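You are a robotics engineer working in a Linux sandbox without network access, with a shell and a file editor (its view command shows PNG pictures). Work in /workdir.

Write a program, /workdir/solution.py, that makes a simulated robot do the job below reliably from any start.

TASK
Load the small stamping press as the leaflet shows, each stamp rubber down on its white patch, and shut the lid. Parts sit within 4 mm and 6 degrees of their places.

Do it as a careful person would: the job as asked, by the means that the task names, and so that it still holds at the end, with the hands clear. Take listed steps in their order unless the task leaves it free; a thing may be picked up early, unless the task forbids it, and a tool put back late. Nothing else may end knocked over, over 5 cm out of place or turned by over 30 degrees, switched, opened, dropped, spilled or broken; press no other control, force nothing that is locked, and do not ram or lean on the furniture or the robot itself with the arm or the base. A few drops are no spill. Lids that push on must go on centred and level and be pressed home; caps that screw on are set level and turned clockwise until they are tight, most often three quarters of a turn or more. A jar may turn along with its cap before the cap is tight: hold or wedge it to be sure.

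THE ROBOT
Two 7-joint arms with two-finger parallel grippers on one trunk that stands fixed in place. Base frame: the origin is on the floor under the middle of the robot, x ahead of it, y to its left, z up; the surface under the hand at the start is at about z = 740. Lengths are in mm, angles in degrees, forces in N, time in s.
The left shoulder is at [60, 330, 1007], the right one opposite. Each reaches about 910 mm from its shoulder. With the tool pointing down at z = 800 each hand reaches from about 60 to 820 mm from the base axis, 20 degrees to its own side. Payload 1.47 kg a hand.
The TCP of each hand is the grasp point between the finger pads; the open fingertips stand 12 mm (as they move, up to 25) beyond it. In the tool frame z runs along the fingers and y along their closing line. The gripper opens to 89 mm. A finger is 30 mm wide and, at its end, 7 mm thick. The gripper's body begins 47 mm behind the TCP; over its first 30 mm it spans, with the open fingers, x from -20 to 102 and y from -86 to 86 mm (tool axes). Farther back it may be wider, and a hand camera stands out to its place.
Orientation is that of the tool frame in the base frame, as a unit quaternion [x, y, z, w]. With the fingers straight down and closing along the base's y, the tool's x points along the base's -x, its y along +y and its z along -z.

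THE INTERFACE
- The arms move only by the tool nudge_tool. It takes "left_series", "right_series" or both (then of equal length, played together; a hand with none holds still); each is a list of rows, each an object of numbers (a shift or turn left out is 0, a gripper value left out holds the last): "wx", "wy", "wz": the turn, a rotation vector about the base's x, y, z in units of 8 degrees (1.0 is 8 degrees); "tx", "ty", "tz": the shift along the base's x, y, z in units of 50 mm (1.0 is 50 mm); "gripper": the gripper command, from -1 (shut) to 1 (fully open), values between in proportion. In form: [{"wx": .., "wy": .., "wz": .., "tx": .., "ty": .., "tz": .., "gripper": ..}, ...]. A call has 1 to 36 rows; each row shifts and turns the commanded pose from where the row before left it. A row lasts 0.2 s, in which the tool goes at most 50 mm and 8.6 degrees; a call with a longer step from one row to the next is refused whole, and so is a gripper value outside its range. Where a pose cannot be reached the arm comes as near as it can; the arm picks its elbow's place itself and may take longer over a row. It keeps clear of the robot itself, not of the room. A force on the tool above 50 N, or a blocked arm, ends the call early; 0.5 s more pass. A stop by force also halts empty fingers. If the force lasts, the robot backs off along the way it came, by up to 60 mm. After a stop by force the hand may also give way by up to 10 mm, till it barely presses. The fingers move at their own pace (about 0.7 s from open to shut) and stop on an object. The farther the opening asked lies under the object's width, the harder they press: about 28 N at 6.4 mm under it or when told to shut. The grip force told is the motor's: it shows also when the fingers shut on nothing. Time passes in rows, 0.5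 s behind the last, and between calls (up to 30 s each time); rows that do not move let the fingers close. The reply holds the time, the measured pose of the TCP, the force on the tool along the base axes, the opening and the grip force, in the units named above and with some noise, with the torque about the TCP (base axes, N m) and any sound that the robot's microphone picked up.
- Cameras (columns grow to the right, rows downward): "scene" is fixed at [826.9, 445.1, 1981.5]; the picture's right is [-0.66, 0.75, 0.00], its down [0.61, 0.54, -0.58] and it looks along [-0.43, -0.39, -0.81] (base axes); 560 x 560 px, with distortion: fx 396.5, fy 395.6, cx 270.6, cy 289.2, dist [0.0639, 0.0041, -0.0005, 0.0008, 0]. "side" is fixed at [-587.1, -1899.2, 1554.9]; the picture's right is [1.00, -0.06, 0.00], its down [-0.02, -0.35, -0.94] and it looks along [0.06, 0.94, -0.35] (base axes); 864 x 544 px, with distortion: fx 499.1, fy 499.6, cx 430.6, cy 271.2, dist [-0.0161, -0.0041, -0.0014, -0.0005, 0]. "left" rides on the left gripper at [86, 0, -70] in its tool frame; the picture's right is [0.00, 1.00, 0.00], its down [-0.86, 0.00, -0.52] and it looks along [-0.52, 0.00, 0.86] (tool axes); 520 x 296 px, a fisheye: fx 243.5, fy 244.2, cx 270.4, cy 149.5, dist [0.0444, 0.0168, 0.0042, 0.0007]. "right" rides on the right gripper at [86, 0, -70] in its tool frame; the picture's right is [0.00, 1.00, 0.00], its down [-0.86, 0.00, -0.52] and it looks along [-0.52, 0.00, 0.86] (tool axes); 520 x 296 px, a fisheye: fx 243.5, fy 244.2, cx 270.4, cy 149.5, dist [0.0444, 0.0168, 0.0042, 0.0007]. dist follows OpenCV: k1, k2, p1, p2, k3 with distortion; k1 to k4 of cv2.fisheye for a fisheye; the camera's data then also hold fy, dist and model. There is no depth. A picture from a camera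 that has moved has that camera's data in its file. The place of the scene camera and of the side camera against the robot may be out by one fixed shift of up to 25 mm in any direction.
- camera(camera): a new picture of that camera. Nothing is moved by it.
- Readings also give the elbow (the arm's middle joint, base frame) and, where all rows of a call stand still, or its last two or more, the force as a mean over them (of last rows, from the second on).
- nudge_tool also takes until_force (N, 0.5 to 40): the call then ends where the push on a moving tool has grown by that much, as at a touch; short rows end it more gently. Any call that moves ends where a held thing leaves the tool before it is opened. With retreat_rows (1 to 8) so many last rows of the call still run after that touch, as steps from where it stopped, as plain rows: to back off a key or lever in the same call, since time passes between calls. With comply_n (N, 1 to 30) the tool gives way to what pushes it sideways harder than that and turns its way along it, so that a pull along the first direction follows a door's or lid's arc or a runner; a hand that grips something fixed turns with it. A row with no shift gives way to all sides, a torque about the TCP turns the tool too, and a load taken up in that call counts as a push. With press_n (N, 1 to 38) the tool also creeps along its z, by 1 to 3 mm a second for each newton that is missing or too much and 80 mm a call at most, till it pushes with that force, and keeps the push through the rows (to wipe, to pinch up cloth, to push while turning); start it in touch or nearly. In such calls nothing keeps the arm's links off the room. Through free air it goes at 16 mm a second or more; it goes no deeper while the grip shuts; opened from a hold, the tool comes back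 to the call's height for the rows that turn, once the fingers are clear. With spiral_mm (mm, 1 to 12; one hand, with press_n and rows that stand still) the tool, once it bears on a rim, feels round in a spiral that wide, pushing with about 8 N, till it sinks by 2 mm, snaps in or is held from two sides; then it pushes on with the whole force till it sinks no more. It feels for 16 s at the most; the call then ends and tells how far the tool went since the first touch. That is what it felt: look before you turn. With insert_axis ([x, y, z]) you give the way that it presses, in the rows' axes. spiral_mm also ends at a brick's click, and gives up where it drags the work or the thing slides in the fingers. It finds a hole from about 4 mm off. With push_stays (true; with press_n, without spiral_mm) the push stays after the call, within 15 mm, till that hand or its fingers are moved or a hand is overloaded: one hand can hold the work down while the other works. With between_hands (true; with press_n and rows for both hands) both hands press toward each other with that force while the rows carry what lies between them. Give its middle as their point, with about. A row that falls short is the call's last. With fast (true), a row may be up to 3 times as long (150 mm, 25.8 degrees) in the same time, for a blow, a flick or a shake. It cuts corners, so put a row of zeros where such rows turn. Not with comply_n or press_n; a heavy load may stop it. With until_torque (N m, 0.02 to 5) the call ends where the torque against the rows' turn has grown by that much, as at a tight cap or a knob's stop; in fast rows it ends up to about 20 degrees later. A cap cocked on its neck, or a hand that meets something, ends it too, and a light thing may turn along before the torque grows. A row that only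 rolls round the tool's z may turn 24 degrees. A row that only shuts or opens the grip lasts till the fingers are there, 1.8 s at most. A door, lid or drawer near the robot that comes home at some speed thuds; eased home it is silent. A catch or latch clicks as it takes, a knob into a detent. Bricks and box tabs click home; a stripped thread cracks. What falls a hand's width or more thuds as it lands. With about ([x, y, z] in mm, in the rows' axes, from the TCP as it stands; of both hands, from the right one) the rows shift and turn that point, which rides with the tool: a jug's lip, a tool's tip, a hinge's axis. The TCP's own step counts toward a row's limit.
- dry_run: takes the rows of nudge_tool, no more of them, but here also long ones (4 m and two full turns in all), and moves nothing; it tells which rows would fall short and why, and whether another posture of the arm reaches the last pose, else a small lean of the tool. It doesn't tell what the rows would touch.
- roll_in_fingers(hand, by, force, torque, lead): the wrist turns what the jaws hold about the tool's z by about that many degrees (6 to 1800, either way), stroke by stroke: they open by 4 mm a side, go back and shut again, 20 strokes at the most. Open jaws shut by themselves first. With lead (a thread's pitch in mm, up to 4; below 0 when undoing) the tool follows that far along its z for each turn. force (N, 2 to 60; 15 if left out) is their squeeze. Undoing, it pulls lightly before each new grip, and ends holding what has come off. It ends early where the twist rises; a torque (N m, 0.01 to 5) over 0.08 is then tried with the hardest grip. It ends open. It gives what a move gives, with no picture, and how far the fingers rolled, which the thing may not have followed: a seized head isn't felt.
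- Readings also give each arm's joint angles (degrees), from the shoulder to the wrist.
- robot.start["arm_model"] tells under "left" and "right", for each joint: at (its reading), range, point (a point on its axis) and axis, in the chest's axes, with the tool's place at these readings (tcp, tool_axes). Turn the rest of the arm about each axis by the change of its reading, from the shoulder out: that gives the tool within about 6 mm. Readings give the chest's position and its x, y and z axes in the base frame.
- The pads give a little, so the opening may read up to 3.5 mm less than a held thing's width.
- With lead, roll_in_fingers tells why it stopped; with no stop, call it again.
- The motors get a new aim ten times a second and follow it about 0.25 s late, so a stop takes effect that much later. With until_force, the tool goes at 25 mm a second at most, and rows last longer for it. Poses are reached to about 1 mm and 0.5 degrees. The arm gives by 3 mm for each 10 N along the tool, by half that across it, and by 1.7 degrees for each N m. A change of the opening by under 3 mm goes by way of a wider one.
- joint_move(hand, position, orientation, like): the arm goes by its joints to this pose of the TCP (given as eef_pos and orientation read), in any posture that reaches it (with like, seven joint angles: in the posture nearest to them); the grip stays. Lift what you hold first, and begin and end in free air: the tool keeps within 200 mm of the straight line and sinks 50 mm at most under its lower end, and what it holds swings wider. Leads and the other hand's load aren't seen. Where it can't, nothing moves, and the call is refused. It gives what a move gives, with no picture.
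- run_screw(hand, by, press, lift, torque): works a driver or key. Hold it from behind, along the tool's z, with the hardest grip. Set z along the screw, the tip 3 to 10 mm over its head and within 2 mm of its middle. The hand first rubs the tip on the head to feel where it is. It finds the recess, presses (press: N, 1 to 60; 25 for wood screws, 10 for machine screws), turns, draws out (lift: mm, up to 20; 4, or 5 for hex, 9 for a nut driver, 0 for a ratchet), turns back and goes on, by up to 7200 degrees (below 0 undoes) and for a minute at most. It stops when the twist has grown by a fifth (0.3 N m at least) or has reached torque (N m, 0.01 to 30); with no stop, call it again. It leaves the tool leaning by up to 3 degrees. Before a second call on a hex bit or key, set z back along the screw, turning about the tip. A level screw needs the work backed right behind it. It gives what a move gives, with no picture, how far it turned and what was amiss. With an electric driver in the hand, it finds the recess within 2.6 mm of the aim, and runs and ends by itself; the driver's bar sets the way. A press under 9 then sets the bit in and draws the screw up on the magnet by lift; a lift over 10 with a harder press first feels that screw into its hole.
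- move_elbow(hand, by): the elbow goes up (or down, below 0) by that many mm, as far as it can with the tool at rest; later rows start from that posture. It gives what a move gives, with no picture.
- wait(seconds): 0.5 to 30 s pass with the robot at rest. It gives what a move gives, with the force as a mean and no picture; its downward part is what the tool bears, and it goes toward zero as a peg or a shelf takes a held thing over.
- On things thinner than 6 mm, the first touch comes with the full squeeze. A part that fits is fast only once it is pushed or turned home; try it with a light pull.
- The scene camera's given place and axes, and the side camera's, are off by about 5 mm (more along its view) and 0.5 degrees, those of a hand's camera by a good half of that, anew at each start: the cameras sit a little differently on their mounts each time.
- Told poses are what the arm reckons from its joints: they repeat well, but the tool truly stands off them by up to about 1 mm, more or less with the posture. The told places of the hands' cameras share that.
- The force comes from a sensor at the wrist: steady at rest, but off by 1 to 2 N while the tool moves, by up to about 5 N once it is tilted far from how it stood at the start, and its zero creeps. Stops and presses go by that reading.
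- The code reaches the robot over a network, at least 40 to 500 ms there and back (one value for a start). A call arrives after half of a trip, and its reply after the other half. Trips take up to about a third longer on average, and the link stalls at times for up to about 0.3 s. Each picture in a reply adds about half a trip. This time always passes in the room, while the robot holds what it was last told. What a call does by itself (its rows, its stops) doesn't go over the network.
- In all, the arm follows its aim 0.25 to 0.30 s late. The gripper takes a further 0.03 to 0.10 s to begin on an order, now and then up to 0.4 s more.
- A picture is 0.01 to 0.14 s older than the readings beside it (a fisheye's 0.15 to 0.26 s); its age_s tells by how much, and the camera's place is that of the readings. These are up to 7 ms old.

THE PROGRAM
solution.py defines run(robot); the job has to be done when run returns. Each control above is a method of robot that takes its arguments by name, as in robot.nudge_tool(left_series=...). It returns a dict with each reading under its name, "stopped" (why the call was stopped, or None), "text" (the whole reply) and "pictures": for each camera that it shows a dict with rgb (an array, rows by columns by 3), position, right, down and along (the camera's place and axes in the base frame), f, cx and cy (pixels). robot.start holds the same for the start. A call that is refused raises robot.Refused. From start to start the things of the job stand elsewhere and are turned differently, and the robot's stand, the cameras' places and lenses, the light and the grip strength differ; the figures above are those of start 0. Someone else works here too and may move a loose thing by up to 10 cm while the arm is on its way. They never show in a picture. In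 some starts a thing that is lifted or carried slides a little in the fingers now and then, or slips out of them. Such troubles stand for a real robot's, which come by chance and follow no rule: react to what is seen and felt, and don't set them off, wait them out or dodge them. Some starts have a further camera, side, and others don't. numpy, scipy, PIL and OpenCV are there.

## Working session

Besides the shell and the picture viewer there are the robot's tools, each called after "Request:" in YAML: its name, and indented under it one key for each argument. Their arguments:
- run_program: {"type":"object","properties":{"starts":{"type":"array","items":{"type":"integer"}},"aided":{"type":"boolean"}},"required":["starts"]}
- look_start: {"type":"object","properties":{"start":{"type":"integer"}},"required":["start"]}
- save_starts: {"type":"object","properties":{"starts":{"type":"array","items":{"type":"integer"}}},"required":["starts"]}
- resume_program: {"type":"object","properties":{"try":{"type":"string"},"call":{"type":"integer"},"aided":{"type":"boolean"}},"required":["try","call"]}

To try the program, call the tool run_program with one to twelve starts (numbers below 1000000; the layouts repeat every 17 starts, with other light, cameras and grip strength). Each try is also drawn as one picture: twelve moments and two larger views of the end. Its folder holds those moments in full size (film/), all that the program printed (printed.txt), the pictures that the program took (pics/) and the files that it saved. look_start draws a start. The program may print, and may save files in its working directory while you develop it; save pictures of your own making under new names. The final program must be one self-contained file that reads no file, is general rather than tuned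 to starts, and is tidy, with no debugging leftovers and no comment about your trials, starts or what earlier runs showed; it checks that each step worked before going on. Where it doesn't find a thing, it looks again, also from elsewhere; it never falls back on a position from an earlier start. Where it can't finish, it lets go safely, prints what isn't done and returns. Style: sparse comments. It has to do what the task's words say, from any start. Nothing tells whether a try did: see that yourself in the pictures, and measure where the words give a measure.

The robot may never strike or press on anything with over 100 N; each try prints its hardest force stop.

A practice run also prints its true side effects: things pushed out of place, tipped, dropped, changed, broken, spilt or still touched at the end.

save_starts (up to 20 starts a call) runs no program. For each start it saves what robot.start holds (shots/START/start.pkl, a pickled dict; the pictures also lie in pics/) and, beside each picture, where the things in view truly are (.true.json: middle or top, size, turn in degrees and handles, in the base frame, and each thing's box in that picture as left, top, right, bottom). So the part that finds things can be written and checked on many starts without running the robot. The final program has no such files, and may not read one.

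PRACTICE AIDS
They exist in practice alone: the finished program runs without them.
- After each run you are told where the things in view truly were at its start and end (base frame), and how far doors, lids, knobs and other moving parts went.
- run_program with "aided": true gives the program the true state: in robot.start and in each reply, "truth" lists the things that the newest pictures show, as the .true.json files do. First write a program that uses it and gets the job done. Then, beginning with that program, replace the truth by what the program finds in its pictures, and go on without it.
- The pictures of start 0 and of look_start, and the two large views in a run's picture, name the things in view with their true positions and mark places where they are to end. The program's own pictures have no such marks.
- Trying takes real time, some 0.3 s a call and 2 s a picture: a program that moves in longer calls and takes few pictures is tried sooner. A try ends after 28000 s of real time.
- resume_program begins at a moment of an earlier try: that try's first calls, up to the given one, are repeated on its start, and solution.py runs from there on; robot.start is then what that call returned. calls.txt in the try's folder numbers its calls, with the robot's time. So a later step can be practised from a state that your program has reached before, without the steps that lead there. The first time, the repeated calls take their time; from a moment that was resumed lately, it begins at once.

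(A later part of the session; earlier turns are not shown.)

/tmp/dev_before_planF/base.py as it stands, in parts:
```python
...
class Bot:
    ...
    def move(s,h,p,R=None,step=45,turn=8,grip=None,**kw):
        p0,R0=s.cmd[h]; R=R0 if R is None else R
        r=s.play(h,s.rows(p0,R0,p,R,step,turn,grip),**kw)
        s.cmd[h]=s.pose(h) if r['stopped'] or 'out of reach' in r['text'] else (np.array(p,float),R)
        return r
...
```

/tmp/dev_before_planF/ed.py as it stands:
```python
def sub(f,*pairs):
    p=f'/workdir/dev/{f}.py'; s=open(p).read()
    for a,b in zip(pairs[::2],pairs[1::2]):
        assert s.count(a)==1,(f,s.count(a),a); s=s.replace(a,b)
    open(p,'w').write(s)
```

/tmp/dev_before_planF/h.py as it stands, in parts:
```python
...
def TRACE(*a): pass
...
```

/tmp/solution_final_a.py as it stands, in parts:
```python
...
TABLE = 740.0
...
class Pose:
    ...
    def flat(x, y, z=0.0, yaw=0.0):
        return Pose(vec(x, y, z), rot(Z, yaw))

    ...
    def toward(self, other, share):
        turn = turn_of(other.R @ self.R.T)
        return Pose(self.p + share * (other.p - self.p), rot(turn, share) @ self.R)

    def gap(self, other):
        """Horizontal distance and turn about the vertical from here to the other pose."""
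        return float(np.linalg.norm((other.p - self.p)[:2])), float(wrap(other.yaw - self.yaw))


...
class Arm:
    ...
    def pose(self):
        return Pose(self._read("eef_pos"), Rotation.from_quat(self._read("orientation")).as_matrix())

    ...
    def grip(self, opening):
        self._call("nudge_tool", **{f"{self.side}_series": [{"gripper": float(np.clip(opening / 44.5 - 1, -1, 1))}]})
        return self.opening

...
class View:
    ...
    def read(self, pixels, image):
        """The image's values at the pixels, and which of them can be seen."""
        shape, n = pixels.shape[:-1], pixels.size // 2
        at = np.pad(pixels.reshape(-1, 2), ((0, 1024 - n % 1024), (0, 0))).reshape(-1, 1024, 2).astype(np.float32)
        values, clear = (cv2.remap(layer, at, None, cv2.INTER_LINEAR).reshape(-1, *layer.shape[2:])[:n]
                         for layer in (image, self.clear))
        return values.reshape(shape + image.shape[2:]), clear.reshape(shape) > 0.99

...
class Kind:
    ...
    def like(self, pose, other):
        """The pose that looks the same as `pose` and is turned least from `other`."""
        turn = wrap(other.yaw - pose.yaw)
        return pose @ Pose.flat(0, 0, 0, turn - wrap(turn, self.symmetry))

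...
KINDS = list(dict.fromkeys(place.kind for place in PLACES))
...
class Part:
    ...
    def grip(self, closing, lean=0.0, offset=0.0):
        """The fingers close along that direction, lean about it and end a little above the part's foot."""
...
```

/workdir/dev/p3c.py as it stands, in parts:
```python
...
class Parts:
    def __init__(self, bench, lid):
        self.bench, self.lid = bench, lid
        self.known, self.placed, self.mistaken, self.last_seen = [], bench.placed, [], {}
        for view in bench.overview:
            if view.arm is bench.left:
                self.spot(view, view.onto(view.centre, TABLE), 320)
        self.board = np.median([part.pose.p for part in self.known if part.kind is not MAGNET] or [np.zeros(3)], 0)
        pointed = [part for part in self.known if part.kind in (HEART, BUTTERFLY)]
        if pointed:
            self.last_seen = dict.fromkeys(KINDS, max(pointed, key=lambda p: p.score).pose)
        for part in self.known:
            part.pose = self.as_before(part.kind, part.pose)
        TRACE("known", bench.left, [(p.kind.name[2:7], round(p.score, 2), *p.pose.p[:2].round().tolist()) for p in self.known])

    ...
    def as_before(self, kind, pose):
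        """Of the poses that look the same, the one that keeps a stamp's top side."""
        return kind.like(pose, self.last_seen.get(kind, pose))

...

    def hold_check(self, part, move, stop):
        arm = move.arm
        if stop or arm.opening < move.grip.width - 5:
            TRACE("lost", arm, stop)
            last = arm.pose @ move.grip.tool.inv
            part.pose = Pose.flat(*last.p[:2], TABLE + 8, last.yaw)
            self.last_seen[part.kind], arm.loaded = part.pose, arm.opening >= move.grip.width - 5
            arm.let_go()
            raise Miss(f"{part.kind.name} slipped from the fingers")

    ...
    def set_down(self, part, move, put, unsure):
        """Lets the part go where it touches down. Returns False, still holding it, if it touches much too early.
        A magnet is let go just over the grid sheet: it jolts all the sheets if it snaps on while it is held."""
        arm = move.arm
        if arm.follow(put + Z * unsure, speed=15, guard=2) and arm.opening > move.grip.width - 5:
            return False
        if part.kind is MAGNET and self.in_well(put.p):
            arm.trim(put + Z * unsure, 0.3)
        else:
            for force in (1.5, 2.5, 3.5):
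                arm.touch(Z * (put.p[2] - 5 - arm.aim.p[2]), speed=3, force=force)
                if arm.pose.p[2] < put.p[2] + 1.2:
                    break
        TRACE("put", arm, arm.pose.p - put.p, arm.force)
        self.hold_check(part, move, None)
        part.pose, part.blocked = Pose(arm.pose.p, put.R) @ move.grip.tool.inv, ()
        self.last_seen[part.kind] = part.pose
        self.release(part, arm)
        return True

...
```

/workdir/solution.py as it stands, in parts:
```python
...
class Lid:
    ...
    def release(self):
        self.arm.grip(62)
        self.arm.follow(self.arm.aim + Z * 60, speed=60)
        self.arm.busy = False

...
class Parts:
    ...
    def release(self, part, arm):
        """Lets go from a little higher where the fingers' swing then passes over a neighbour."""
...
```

View /workdir/runs/088_start1111/film.png

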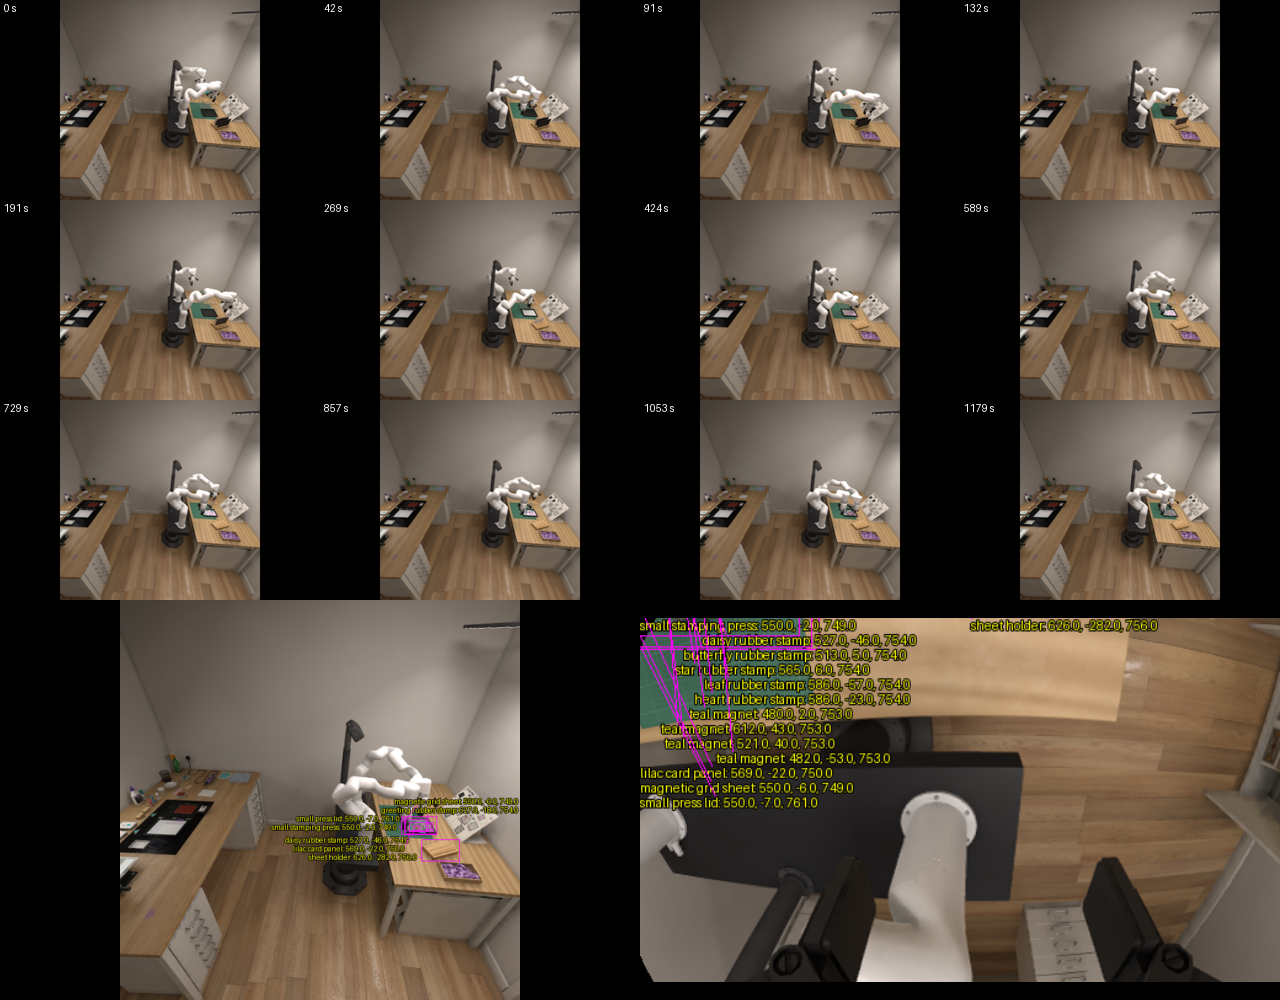

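```bash
cd /workdir && ls runs/088_start1111/pics | wc -l; ls runs/088_start1111/pics | tail -130 | grep png | tr '\n' ' '; sed -n 380,651p runs/088_start1111/calls.txt | awk '{printf "%s:%s:%s ", $1,$2,$4; if (NF>4) {for(i=5;i<=NF;i++) printf "%s ", $i}; if (NR%8==0) print ""}'
```

```text
236
346_left.png 355_left.png 369_left.png 373_left.png 376_left.png 379_left.png 382_left.png 386_left.png 396_left.png 399_left.png 403_left.png 415_left.png 418_left.png 421_left.png 424_left.png 427_left.png 430_left.png 434_left.png 438_left.png 441_left.png 445_left.png 457_left.png 469_left.png 473_left.png 476_left.png 480_left.png 490_left.png 502_left.png 506_left.png 509_left.png 513_left.png 526_left.png 538_left.png 542_left.png 545_left.png 550_left.png 559_left.png 570_left.png 573_left.png 576_left.png 581_left.png 592_left.png 595_left.png 598_left.png 601_left.png 604_left.png 607_left.png 611_left.png 615_left.png 618_left.png 622_left.png 631_left.png 642_left.png 646_left.png 649_left.png 653_left.png 665_left.png 675_left.png 680_left.png 683_left.png 686_left.png 689_left.png 692_left.png 696_left.png 710_left.png 380:712.7:wait 381:713.0:camera 382:714.5:joint_move 383:716.1:nudge_tool 384:717.4:wait 385:717.7:camera 386:728.2:joint_move 387:729.5:wait 
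388:729.8:camera 389:731.6:nudge_tool 390:732.9:wait 391:733.2:camera 392:735.2:nudge_tool 393:737.1:joint_move 394:738.4:wait 395:738.7:camera 
396:740.2:nudge_tool 397:741.2:nudge_tool 398:742.3:nudge_tool 399:743.3:nudge_tool 400:745.2:nudge_tool 401:749.6:nudge_tool 402:750.6:nudge_tool 403:751.9:nudge_tool 
404:753.3:nudge_tool 405:757.1:nudge_tool 406:758.5:wait 407:758.8:camera 408:760.5:nudge_tool 409:761.6:nudge_tool 410:762.6:nudge_tool 411:763.7:nudge_tool 
412:765.5:nudge_tool 413:769.6:nudge_tool 414:770.9:nudge_tool 415:772.5:nudge_tool 416:773.8:nudge_tool 417:775.1:wait 418:775.4:camera 419:780.3:joint_move 
420:781.5:joint_move 421:782.9:wait 422:783.2:camera 423:785.0:nudge_tool 424:786.3:wait 425:786.6:camera 426:789.2:nudge_tool 427:793.6:joint_move 
428:794.9:wait 429:795.2:camera 430:796.7:nudge_tool 431:798.5:nudge_tool 432:802.8:nudge_tool 433:803.8:nudge_tool 434:805.1:nudge_tool 435:806.5:nudge_tool 
436:812.1:nudge_tool 437:813.4:wait 438:813.7:camera 439:815.4:nudge_tool 440:816.5:nudge_tool 441:817.5:nudge_tool 442:818.6:nudge_tool 443:820.4:nudge_tool 
444:823.9:nudge_tool 445:825.1:nudge_tool 446:826.7:nudge_tool 447:828.3:nudge_tool 448:829.6:nudge_tool 449:830.9:wait 450:831.2:camera 451:833.8:joint_move 
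452:835.0:joint_move 453:836.3:wait 454:836.6:camera 455:838.6:nudge_tool 456:839.9:wait 457:840.2:camera 458:842.1:nudge_tool 459:845.0:joint_move 
460:846.3:wait 461:846.6:camera 462:848.0:nudge_tool 463:849.1:nudge_tool 464:850.1:nudge_tool 465:851.1:nudge_tool 466:853.0:nudge_tool 467:857.3:nudge_tool 
468:858.4:nudge_tool 469:860.2:nudge_tool 470:861.6:nudge_tool 471:867.5:nudge_tool 472:868.8:wait 473:869.1:camera 474:870.8:nudge_tool 475:871.8:nudge_tool 
476:872.9:nudge_tool 477:873.9:nudge_tool 478:875.7:nudge_tool 479:879.5:nudge_tool 480:880.7:nudge_tool 481:882.0:nudge_tool 482:883.6:nudge_tool 483:884.8:nudge_tool 
484:886.1:wait 485:886.5:camera 486:892.2:joint_move 487:893.5:joint_move 488:894.8:wait 489:895.1:camera 490:896.7:nudge_tool 491:898.0:wait 
492:898.3:camera 493:901.1:nudge_tool 494:902.5:joint_move 495:903.8:wait 496:904.1:camera 497:905.5:nudge_tool 498:907.4:nudge_tool 499:911.4:nudge_tool 
500:912.5:nudge_tool 501:913.7:nudge_tool 502:915.1:nudge_tool 503:920.8:nudge_tool 504:922.1:wait 505:922.4:camera 506:924.1:nudge_tool 507:925.1:nudge_tool 
508:926.2:nudge_tool 509:927.2:nudge_tool 510:929.1:nudge_tool 511:932.7:nudge_tool 512:934.0:nudge_tool 513:935.6:nudge_tool 514:936.8:nudge_tool 515:938.1:wait 
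516:938.5:camera 517:942.5:joint_move 518:943.8:wait 519:944.1:camera 520:946.0:nudge_tool 521:947.3:wait 522:947.7:camera 523:950.4:nudge_tool 
524:952.9:joint_move 525:954.2:wait 526:954.5:camera 527:956.0:nudge_tool 528:957.8:nudge_tool 529:962.0:nudge_tool 530:963.1:nudge_tool 531:964.3:nudge_tool 
532:965.8:nudge_tool 533:967.9:nudge_tool 534:971.4:nudge_tool 535:974.0:joint_move 536:975.3:wait 537:975.6:camera 538:977.2:nudge_tool 539:978.6:wait 
540:978.9:camera 541:981.4:joint_move 542:982.7:wait 543:983.0:camera 544:984.8:nudge_tool 545:986.1:wait 546:986.4:camera 547:990.5:joint_move 
548:991.8:wait 549:992.1:camera 550:993.8:nudge_tool 551:995.1:wait 552:995.4:camera 553:997.3:joint_move 554:999.0:nudge_tool 555:1000.3:wait 
556:1000.6:camera 557:1006.7:joint_move 558:1008.0:wait 559:1008.3:camera 560:1010.1:nudge_tool 561:1011.4:wait 562:1011.7:camera 563:1015.1:nudge_tool 
564:1017.6:joint_move 565:1019.0:wait 566:1019.3:camera 567:1020.7:nudge_tool 568:1022.5:nudge_tool 569:1026.5:nudge_tool 570:1027.6:nudge_tool 571:1028.8:nudge_tool 
572:1030.3:nudge_tool 573:1035.3:nudge_tool 574:1036.6:wait 575:1036.9:camera 576:1038.6:nudge_tool 577:1039.7:nudge_tool 578:1040.7:nudge_tool 579:1041.7:nudge_tool 
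580:1043.6:nudge_tool 581:1047.5:nudge_tool 582:1049.0:nudge_tool 583:1050.6:nudge_tool 584:1051.8:nudge_tool 585:1053.1:wait 586:1053.5:camera 587:1058.5:joint_move 
588:1059.8:wait 589:1060.2:camera 590:1061.7:nudge_tool 591:1063.0:wait 592:1063.3:camera 593:1065.5:nudge_tool 594:1066.9:joint_move 595:1068.2:wait 
596:1068.5:camera 597:1069.9:nudge_tool 598:1071.0:nudge_tool 599:1072.0:nudge_tool 600:1073.1:nudge_tool 601:1074.9:nudge_tool 602:1079.4:nudge_tool 603:1080.6:nudge_tool 
604:1082.1:nudge_tool 605:1083.5:nudge_tool 606:1089.2:nudge_tool 607:1090.5:wait 608:1090.8:camera 609:1092.5:nudge_tool 610:1093.5:nudge_tool 611:1094.6:nudge_tool 
612:1096.4:nudge_tool 613:1100.0:nudge_tool 614:1101.5:nudge_tool 615:1103.1:nudge_tool 616:1104.3:nudge_tool 617:1105.6:wait 618:1105.9:camera 619:1108.2:joint_move 
620:1109.7:nudge_tool 621:1111.0:wait 622:1111.3:camera 623:1113.2:joint_move 624:1114.5:wait 625:1114.8:camera 626:1118.1:joint_move 627:1119.4:wait 
628:1119.7:camera 629:1124.7:joint_move 630:1126.0:wait 631:1126.3:camera 632:1130.4:joint_move 633:1131.7:wait 634:1132.0:camera 635:1134.0:nudge_tool 
636:1136.8:joint_move 637:1138.1:wait 638:1138.4:camera 639:1140.3:nudge_tool 640:1143.8:nudge_tool 641:1145.6:nudge_tool 642:1147.6:nudge_tool 643:1155.7:nudge_tool 
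644:1162.9:nudge_tool 645:1168.8:nudge_tool 646:1170.1:nudge_tool 647:1172.1:nudge_tool 648:1175.2:joint_move 649:1176.7:nudge_tool 650:1178.0:wait 651:1178.3:camera 
```

```bash
cd /workdir && python3 - <<'E'
import glob,cv2,numpy as np
fs=sorted(glob.glob('runs/088_start1111/pics/*.png'))
ids=[int(f.split('/')[-1][:3]) for f in fs]
sel=[f for f,i in zip(fs,ids) if 415<=i<=476]
ims=[cv2.putText(cv2.imread(f),f.split('/')[-1][:3],(5,20),0,0.7,(0,255,255),2) for f in sel]
while len(ims)%3: ims.append(np.zeros_like(ims[0]))
cv2.imwrite('/tmp/m.png',np.vstack([np.hstack(ims[i:i+3]) for i in range(0,len(ims),3)]))
print(len(sel))
E
```

```text
14
```

View /tmp/m.png

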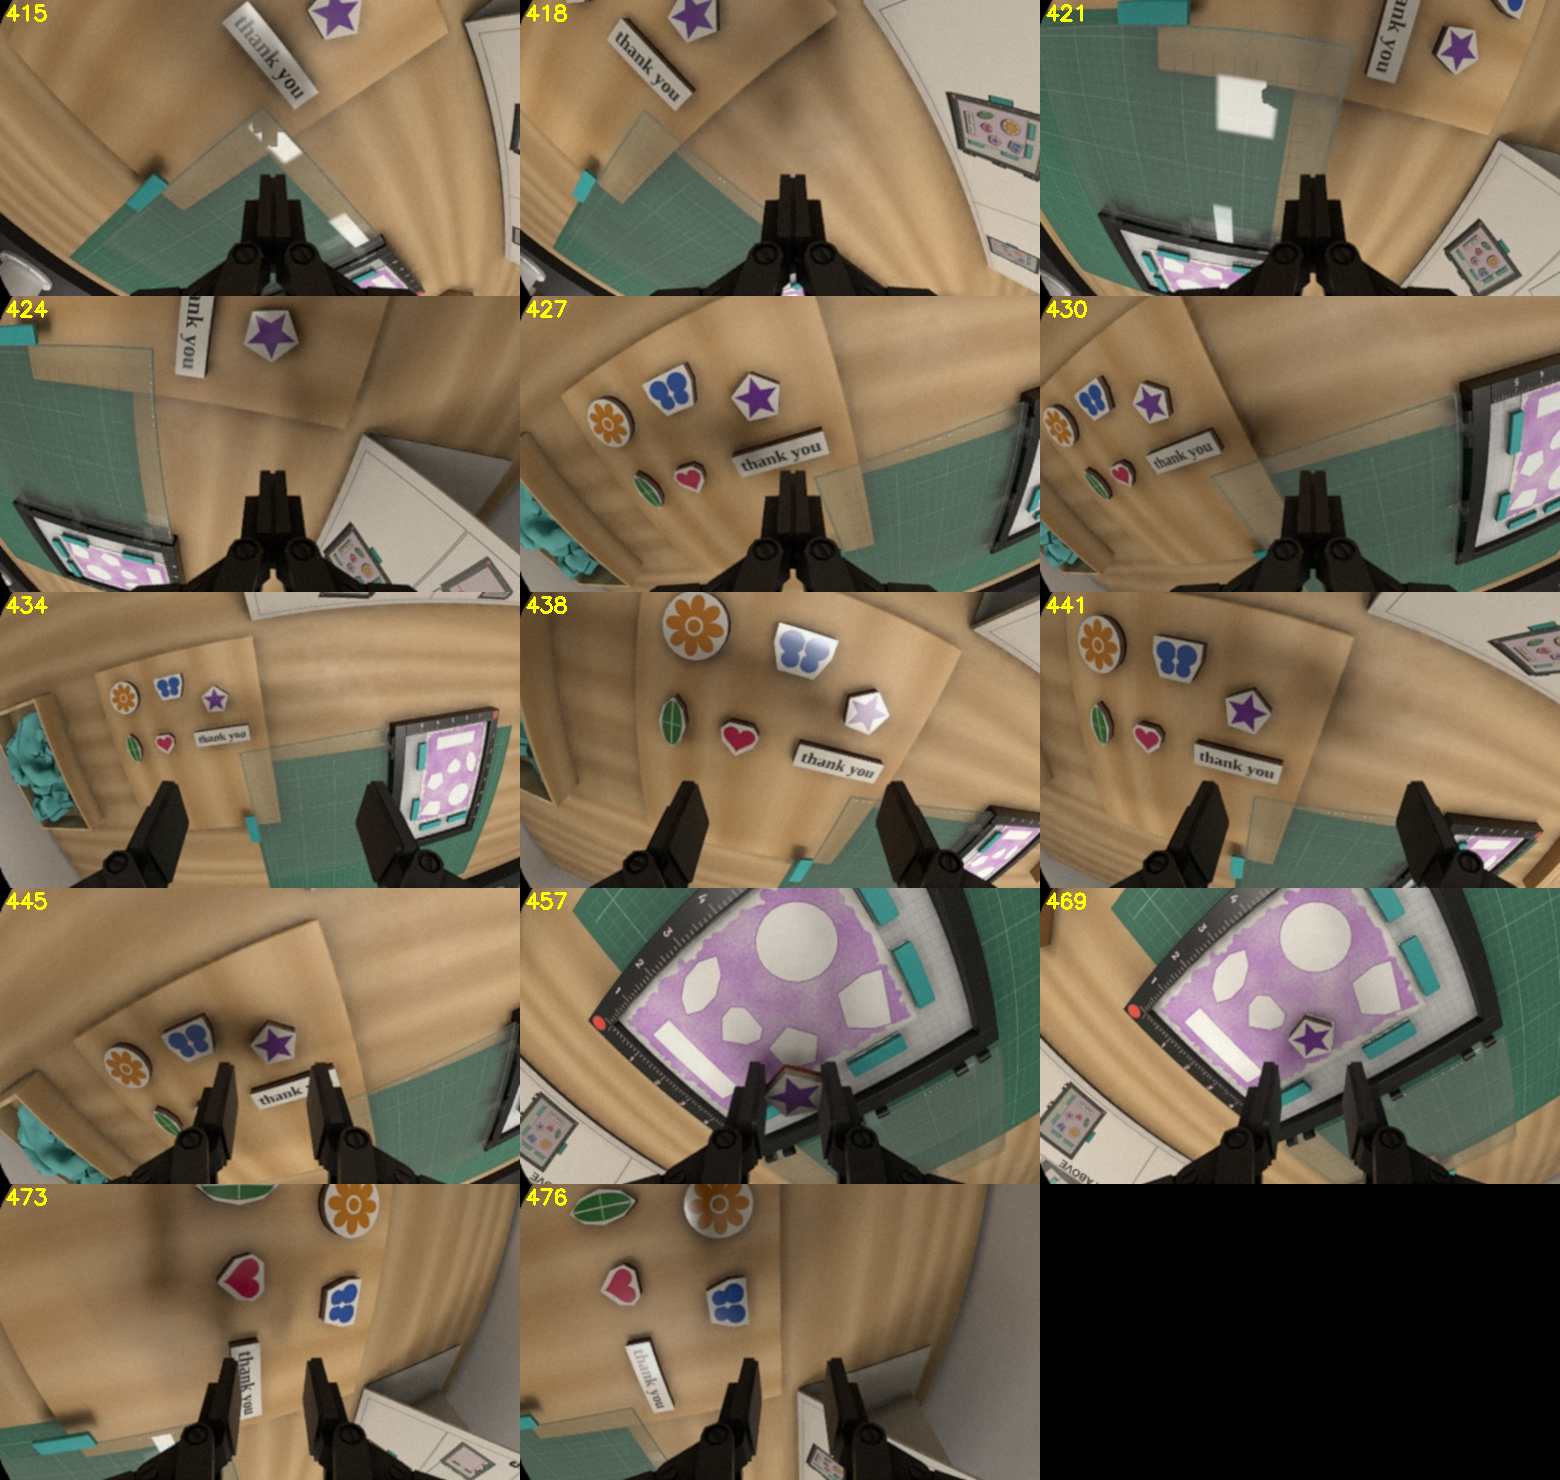

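```bash
cd /workdir && python3 - <<'E'
import glob,cv2,numpy as np
fs=sorted(glob.glob('runs/088_start1111/pics/*left.png'))
ids=[int(f.split('/')[-1][:3]) for f in fs]
print(ids)
sel=[f for f,i in zip(fs,ids) if 10<=i<=32][:3]+[f for f,i in zip(fs,ids) if 330<=i<=403]
ims=[cv2.putText(cv2.imread(f),f.split('/')[-1][:3],(5,20),0,0.7,(0,255,255),2) for f in sel]
while len(ims)%3: ims.append(np.zeros_like(ims[0]))
cv2.imwrite('/tmp/m.png',np.vstack([np.hstack(ims[i:i+3]) for i in range(0,len(ims),3)]))
print(len(sel))
E
```

```text
[0, 1, 20, 24, 28, 32, 35, 39, 239, 252, 262, 266, 269, 273, 286, 297, 300, 304, 308, 321, 334, 337, 340, 346, 355, 369, 373, 376, 379, 382, 386, 396, 399, 403, 415, 418, 421, 424, 427, 430, 434, 438, 441, 445, 457, 469, 473, 476, 480, 490, 502, 506, 509, 513, 526, 538, 542, 545, 550, 559, 570, 573, 576, 581, 592, 595, 598, 601, 604, 607, 611, 615, 618, 622, 631, 642, 646, 649, 653, 665, 675, 680, 683, 686, 689, 692, 696, 710]
17
```

View /tmp/m.png

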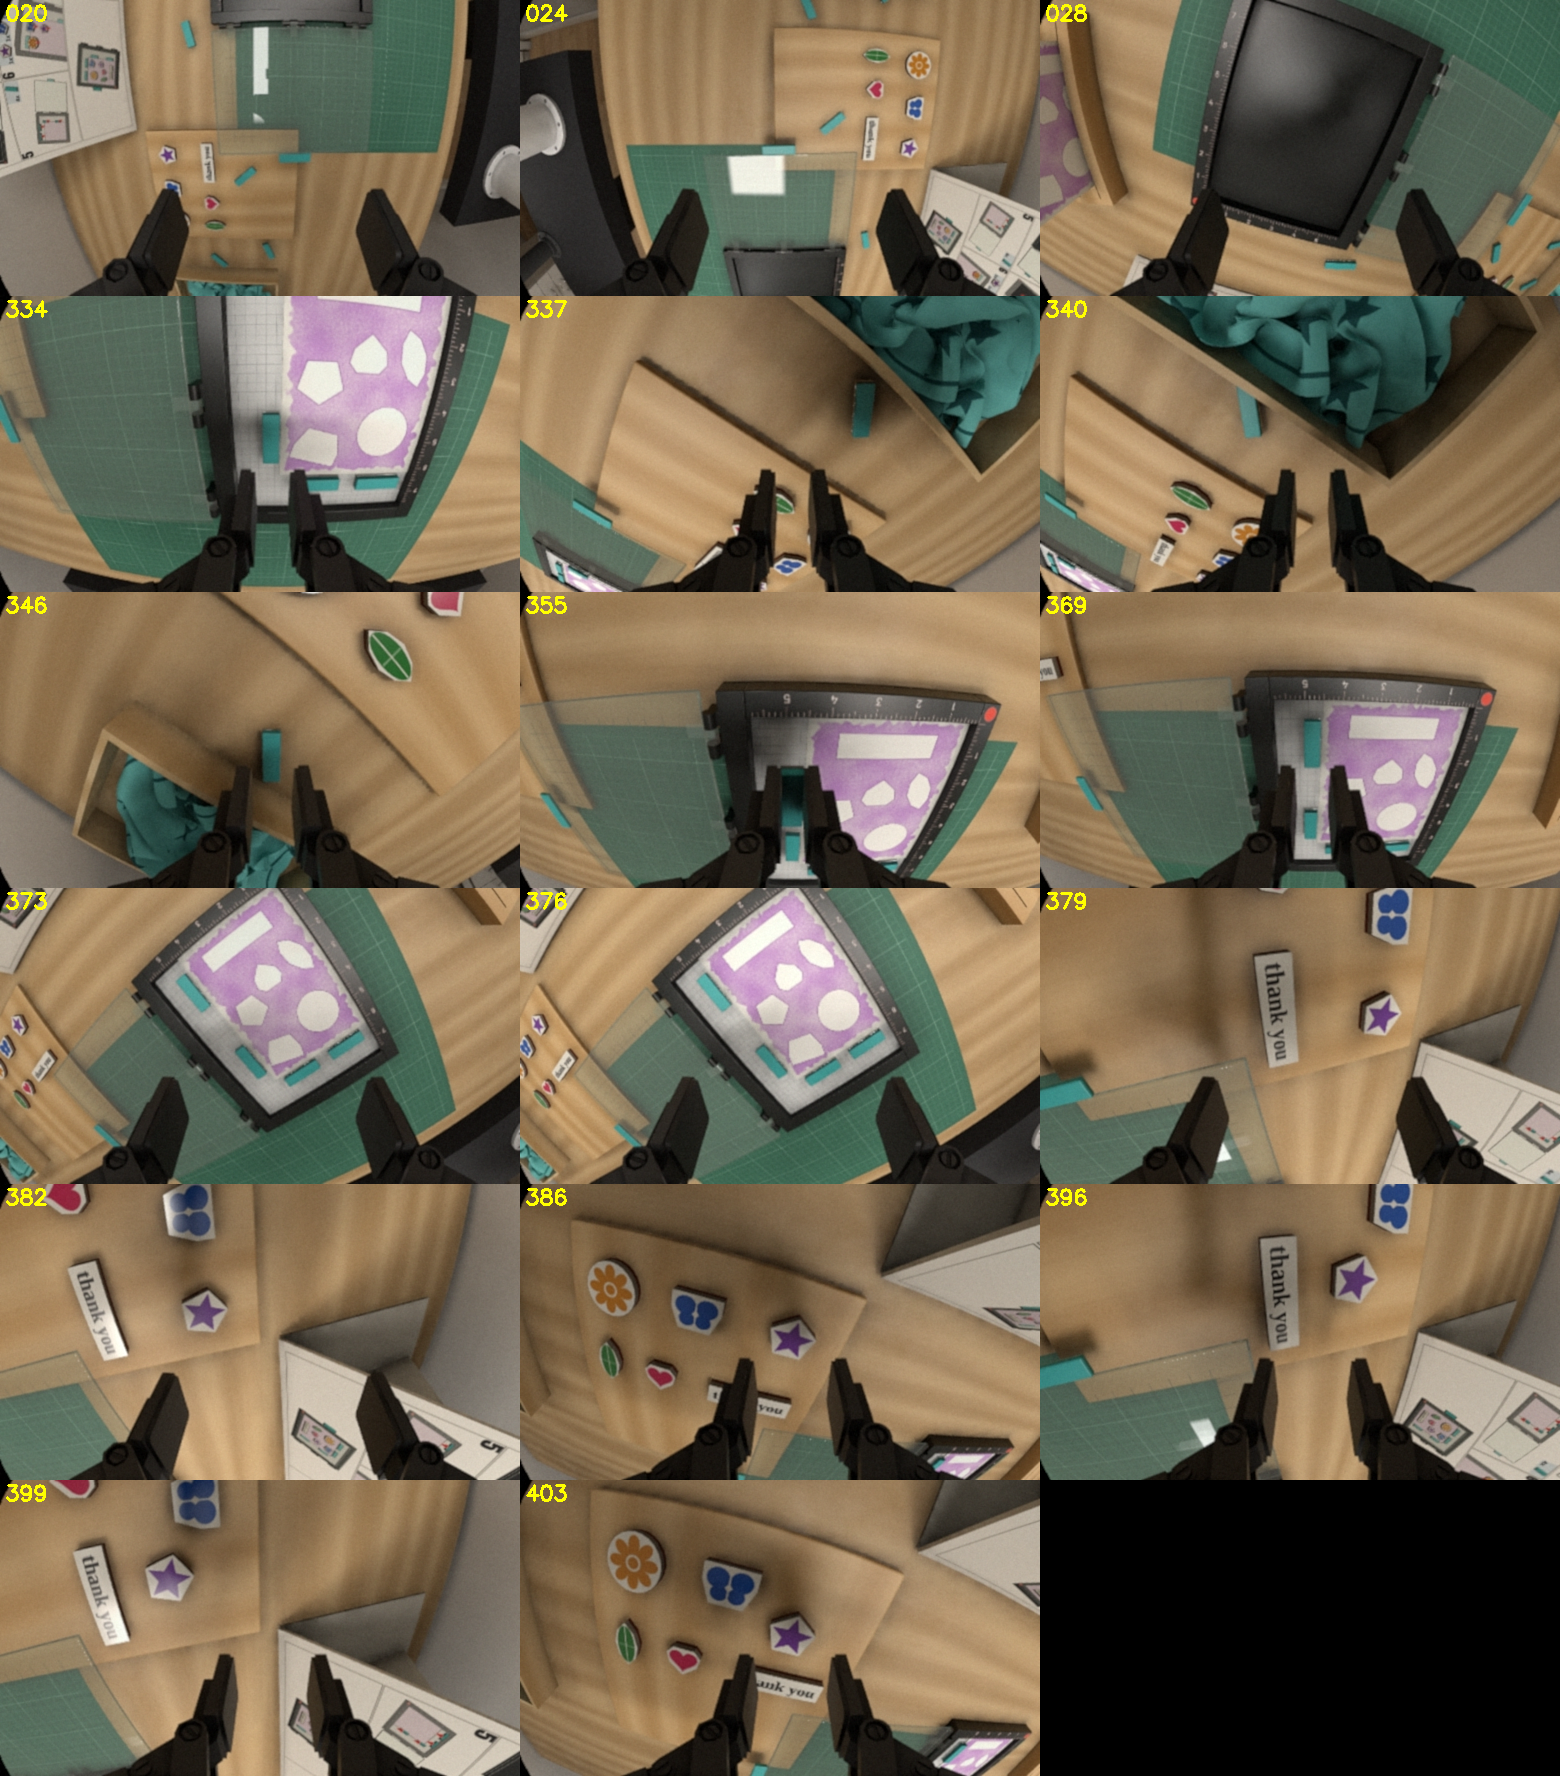

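```bash
cd /workdir && grep -n "last_seen" dev/p3c.py && cat dev/ed.py && cp -r dev /tmp/dev_before_seen && python3 - <<'E'
exec(open('dev/ed.py').read())
sub('p3c', "dict.fromkeys(KINDS, max(pointed, key=lambda p: p.score).pose)", "dict.fromkeys(KINDS, [max(pointed, key=lambda p: p.score).pose])")
sub('p3c', "return kind.like(pose, self.last_seen.get(kind, pose))", "return kind.like(pose, min(self.last_seen.get(kind, [pose]), key=lambda seen: seen.gap(pose)[0]))")
sub('p3c', """            part.pose = Pose.flat(*last.p[:2], TABLE + 8, last.yaw)
            self.last_seen[part.kind], arm.loaded = part.pose, arm.opening >= move.grip.width - 5
""", """            self.last_seen[part.kind] = [part.pose.toward(last, share) for share in np.linspace(0, 1, 9)]
            part.pose, arm.loaded = Pose.flat(*last.p[:2], TABLE + 8, last.yaw), arm.opening >= move.grip.width - 5
""")
sub('p3c', "self.last_seen[part.kind] = part.pose\n", "self.last_seen[part.kind] = [part.pose]\n")
sub('p3c', '''    def hold_check(self, part, move, stop):
''', '''    def hold_check(self, part, move, stop):
        """A part that is gone may have fallen anywhere on the way."""
''')
E
diff -r /tmp/dev_before_seen dev; sh final.sh; python3 dev/lint.py
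```

```text
8:        self.known, self.placed, self.mistaken, self.last_seen = [], bench.placed, [], {}
15:            self.last_seen = dict.fromkeys(KINDS, max(pointed, key=lambda p: p.score).pose)
24:        return kind.like(pose, self.last_seen.get(kind, pose))
260:            self.last_seen[part.kind], arm.loaded = part.pose, arm.opening >= move.grip.width - 5
293:        self.last_seen[part.kind] = part.pose
def sub(f,*pairs):
    p=f'/workdir/dev/{f}.py'; s=open(p).read()
    for a,b in zip(pairs[::2],pairs[1::2]):
        assert s.count(a)==1,(f,s.count(a),a); s=s.replace(a,b)
    open(p,'w').write(s)
diff -r /tmp/dev_before_seen/p3c.py dev/p3c.py
15c15
<             self.last_seen = dict.fromkeys(KINDS, max(pointed, key=lambda p: p.score).pose)
---
>             self.last_seen = dict.fromkeys(KINDS, [max(pointed, key=lambda p: p.score).pose])
24c24
<         return kind.like(pose, self.last_seen.get(kind, pose))
---
>         return kind.like(pose, min(self.last_seen.get(kind, [pose]), key=lambda seen: seen.gap(pose)[0]))
254a255
>         """A part that is gone may have fallen anywhere on the way."""
259,260c260,261
<             part.pose = Pose.flat(*last.p[:2], TABLE + 8, last.yaw)
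<             self.last_seen[part.kind], arm.loaded = part.pose, arm.opening >= move.grip.width - 5
---
>             self.last_seen[part.kind] = [part.pose.toward(last, share) for share in np.linspace(0, 1, 9)]
>             part.pose, arm.loaded = Pose.flat(*last.p[:2], TABLE + 8, last.yaw), arm.opening >= move.grip.width - 5
293c294
<         self.last_seen[part.kind] = part.pose
---
>         self.last_seen[part.kind] = [part.pose]
2164 solution.py
once: ['__matmul__', '__add__']
undefined: {'trouble'}
doubt 861 unused {'views', 'pose'}
templates 917 unused {'close'}
release 1962 unused {'part'}
attr never read: set()
```

```bash
cd /workdir && grep -n "release(" dev/p3c.py; sed -n '/def release/,/def set_down/p' dev/p3c.py
```

```text
265:    def release(self, part, arm):
295:        self.release(part, arm)
    def release(self, part, arm):
        """Lets go from a little higher where the fingers' swing then passes over a neighbour."""
        swung = arm.pose @ finger_points(round(arm.opening) + 18)
        others = [Column(other.corners()) for other in self.placed.values()]
        rise = next((up for up in range(6) if all(other.distance(swung + Z * up) > 0.5 for other in others)), 0)
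        TRACE("release", arm, part.kind.name, rise)
        if rise:
            arm.follow(arm.aim + Z * rise, speed=20)
        arm.grip(arm.opening + 5)
        arm.loaded = False
        arm.follow(arm.aim + Z * 12, speed=20)
        arm.follow(arm.aim + Z * 38, speed=100)

    def set_down(self, part, move, put, unsure):
```

```bash
cd /workdir && python3 - <<'E'
exec(open('dev/ed.py').read())
sub('p3c', "def release(self, part, arm):", "def release(self, arm):", 'TRACE("release", arm, part.kind.name, rise)', 'TRACE("release", arm, rise)', "self.release(part, arm)", "self.release(arm)")
E
sh final.sh; python3 dev/lint.py; grep -n "truth\|TRACE\|open(" solution.py; md5sum solution.py
```

```text
2164 solution.py
once: ['__matmul__', '__add__']
undefined: {'trouble'}
doubt 861 unused {'pose', 'views'}
templates 917 unused {'close'}
attr never read: set()
dd2e044a1e46497e559bb2b4330c46d7  solution.py
```

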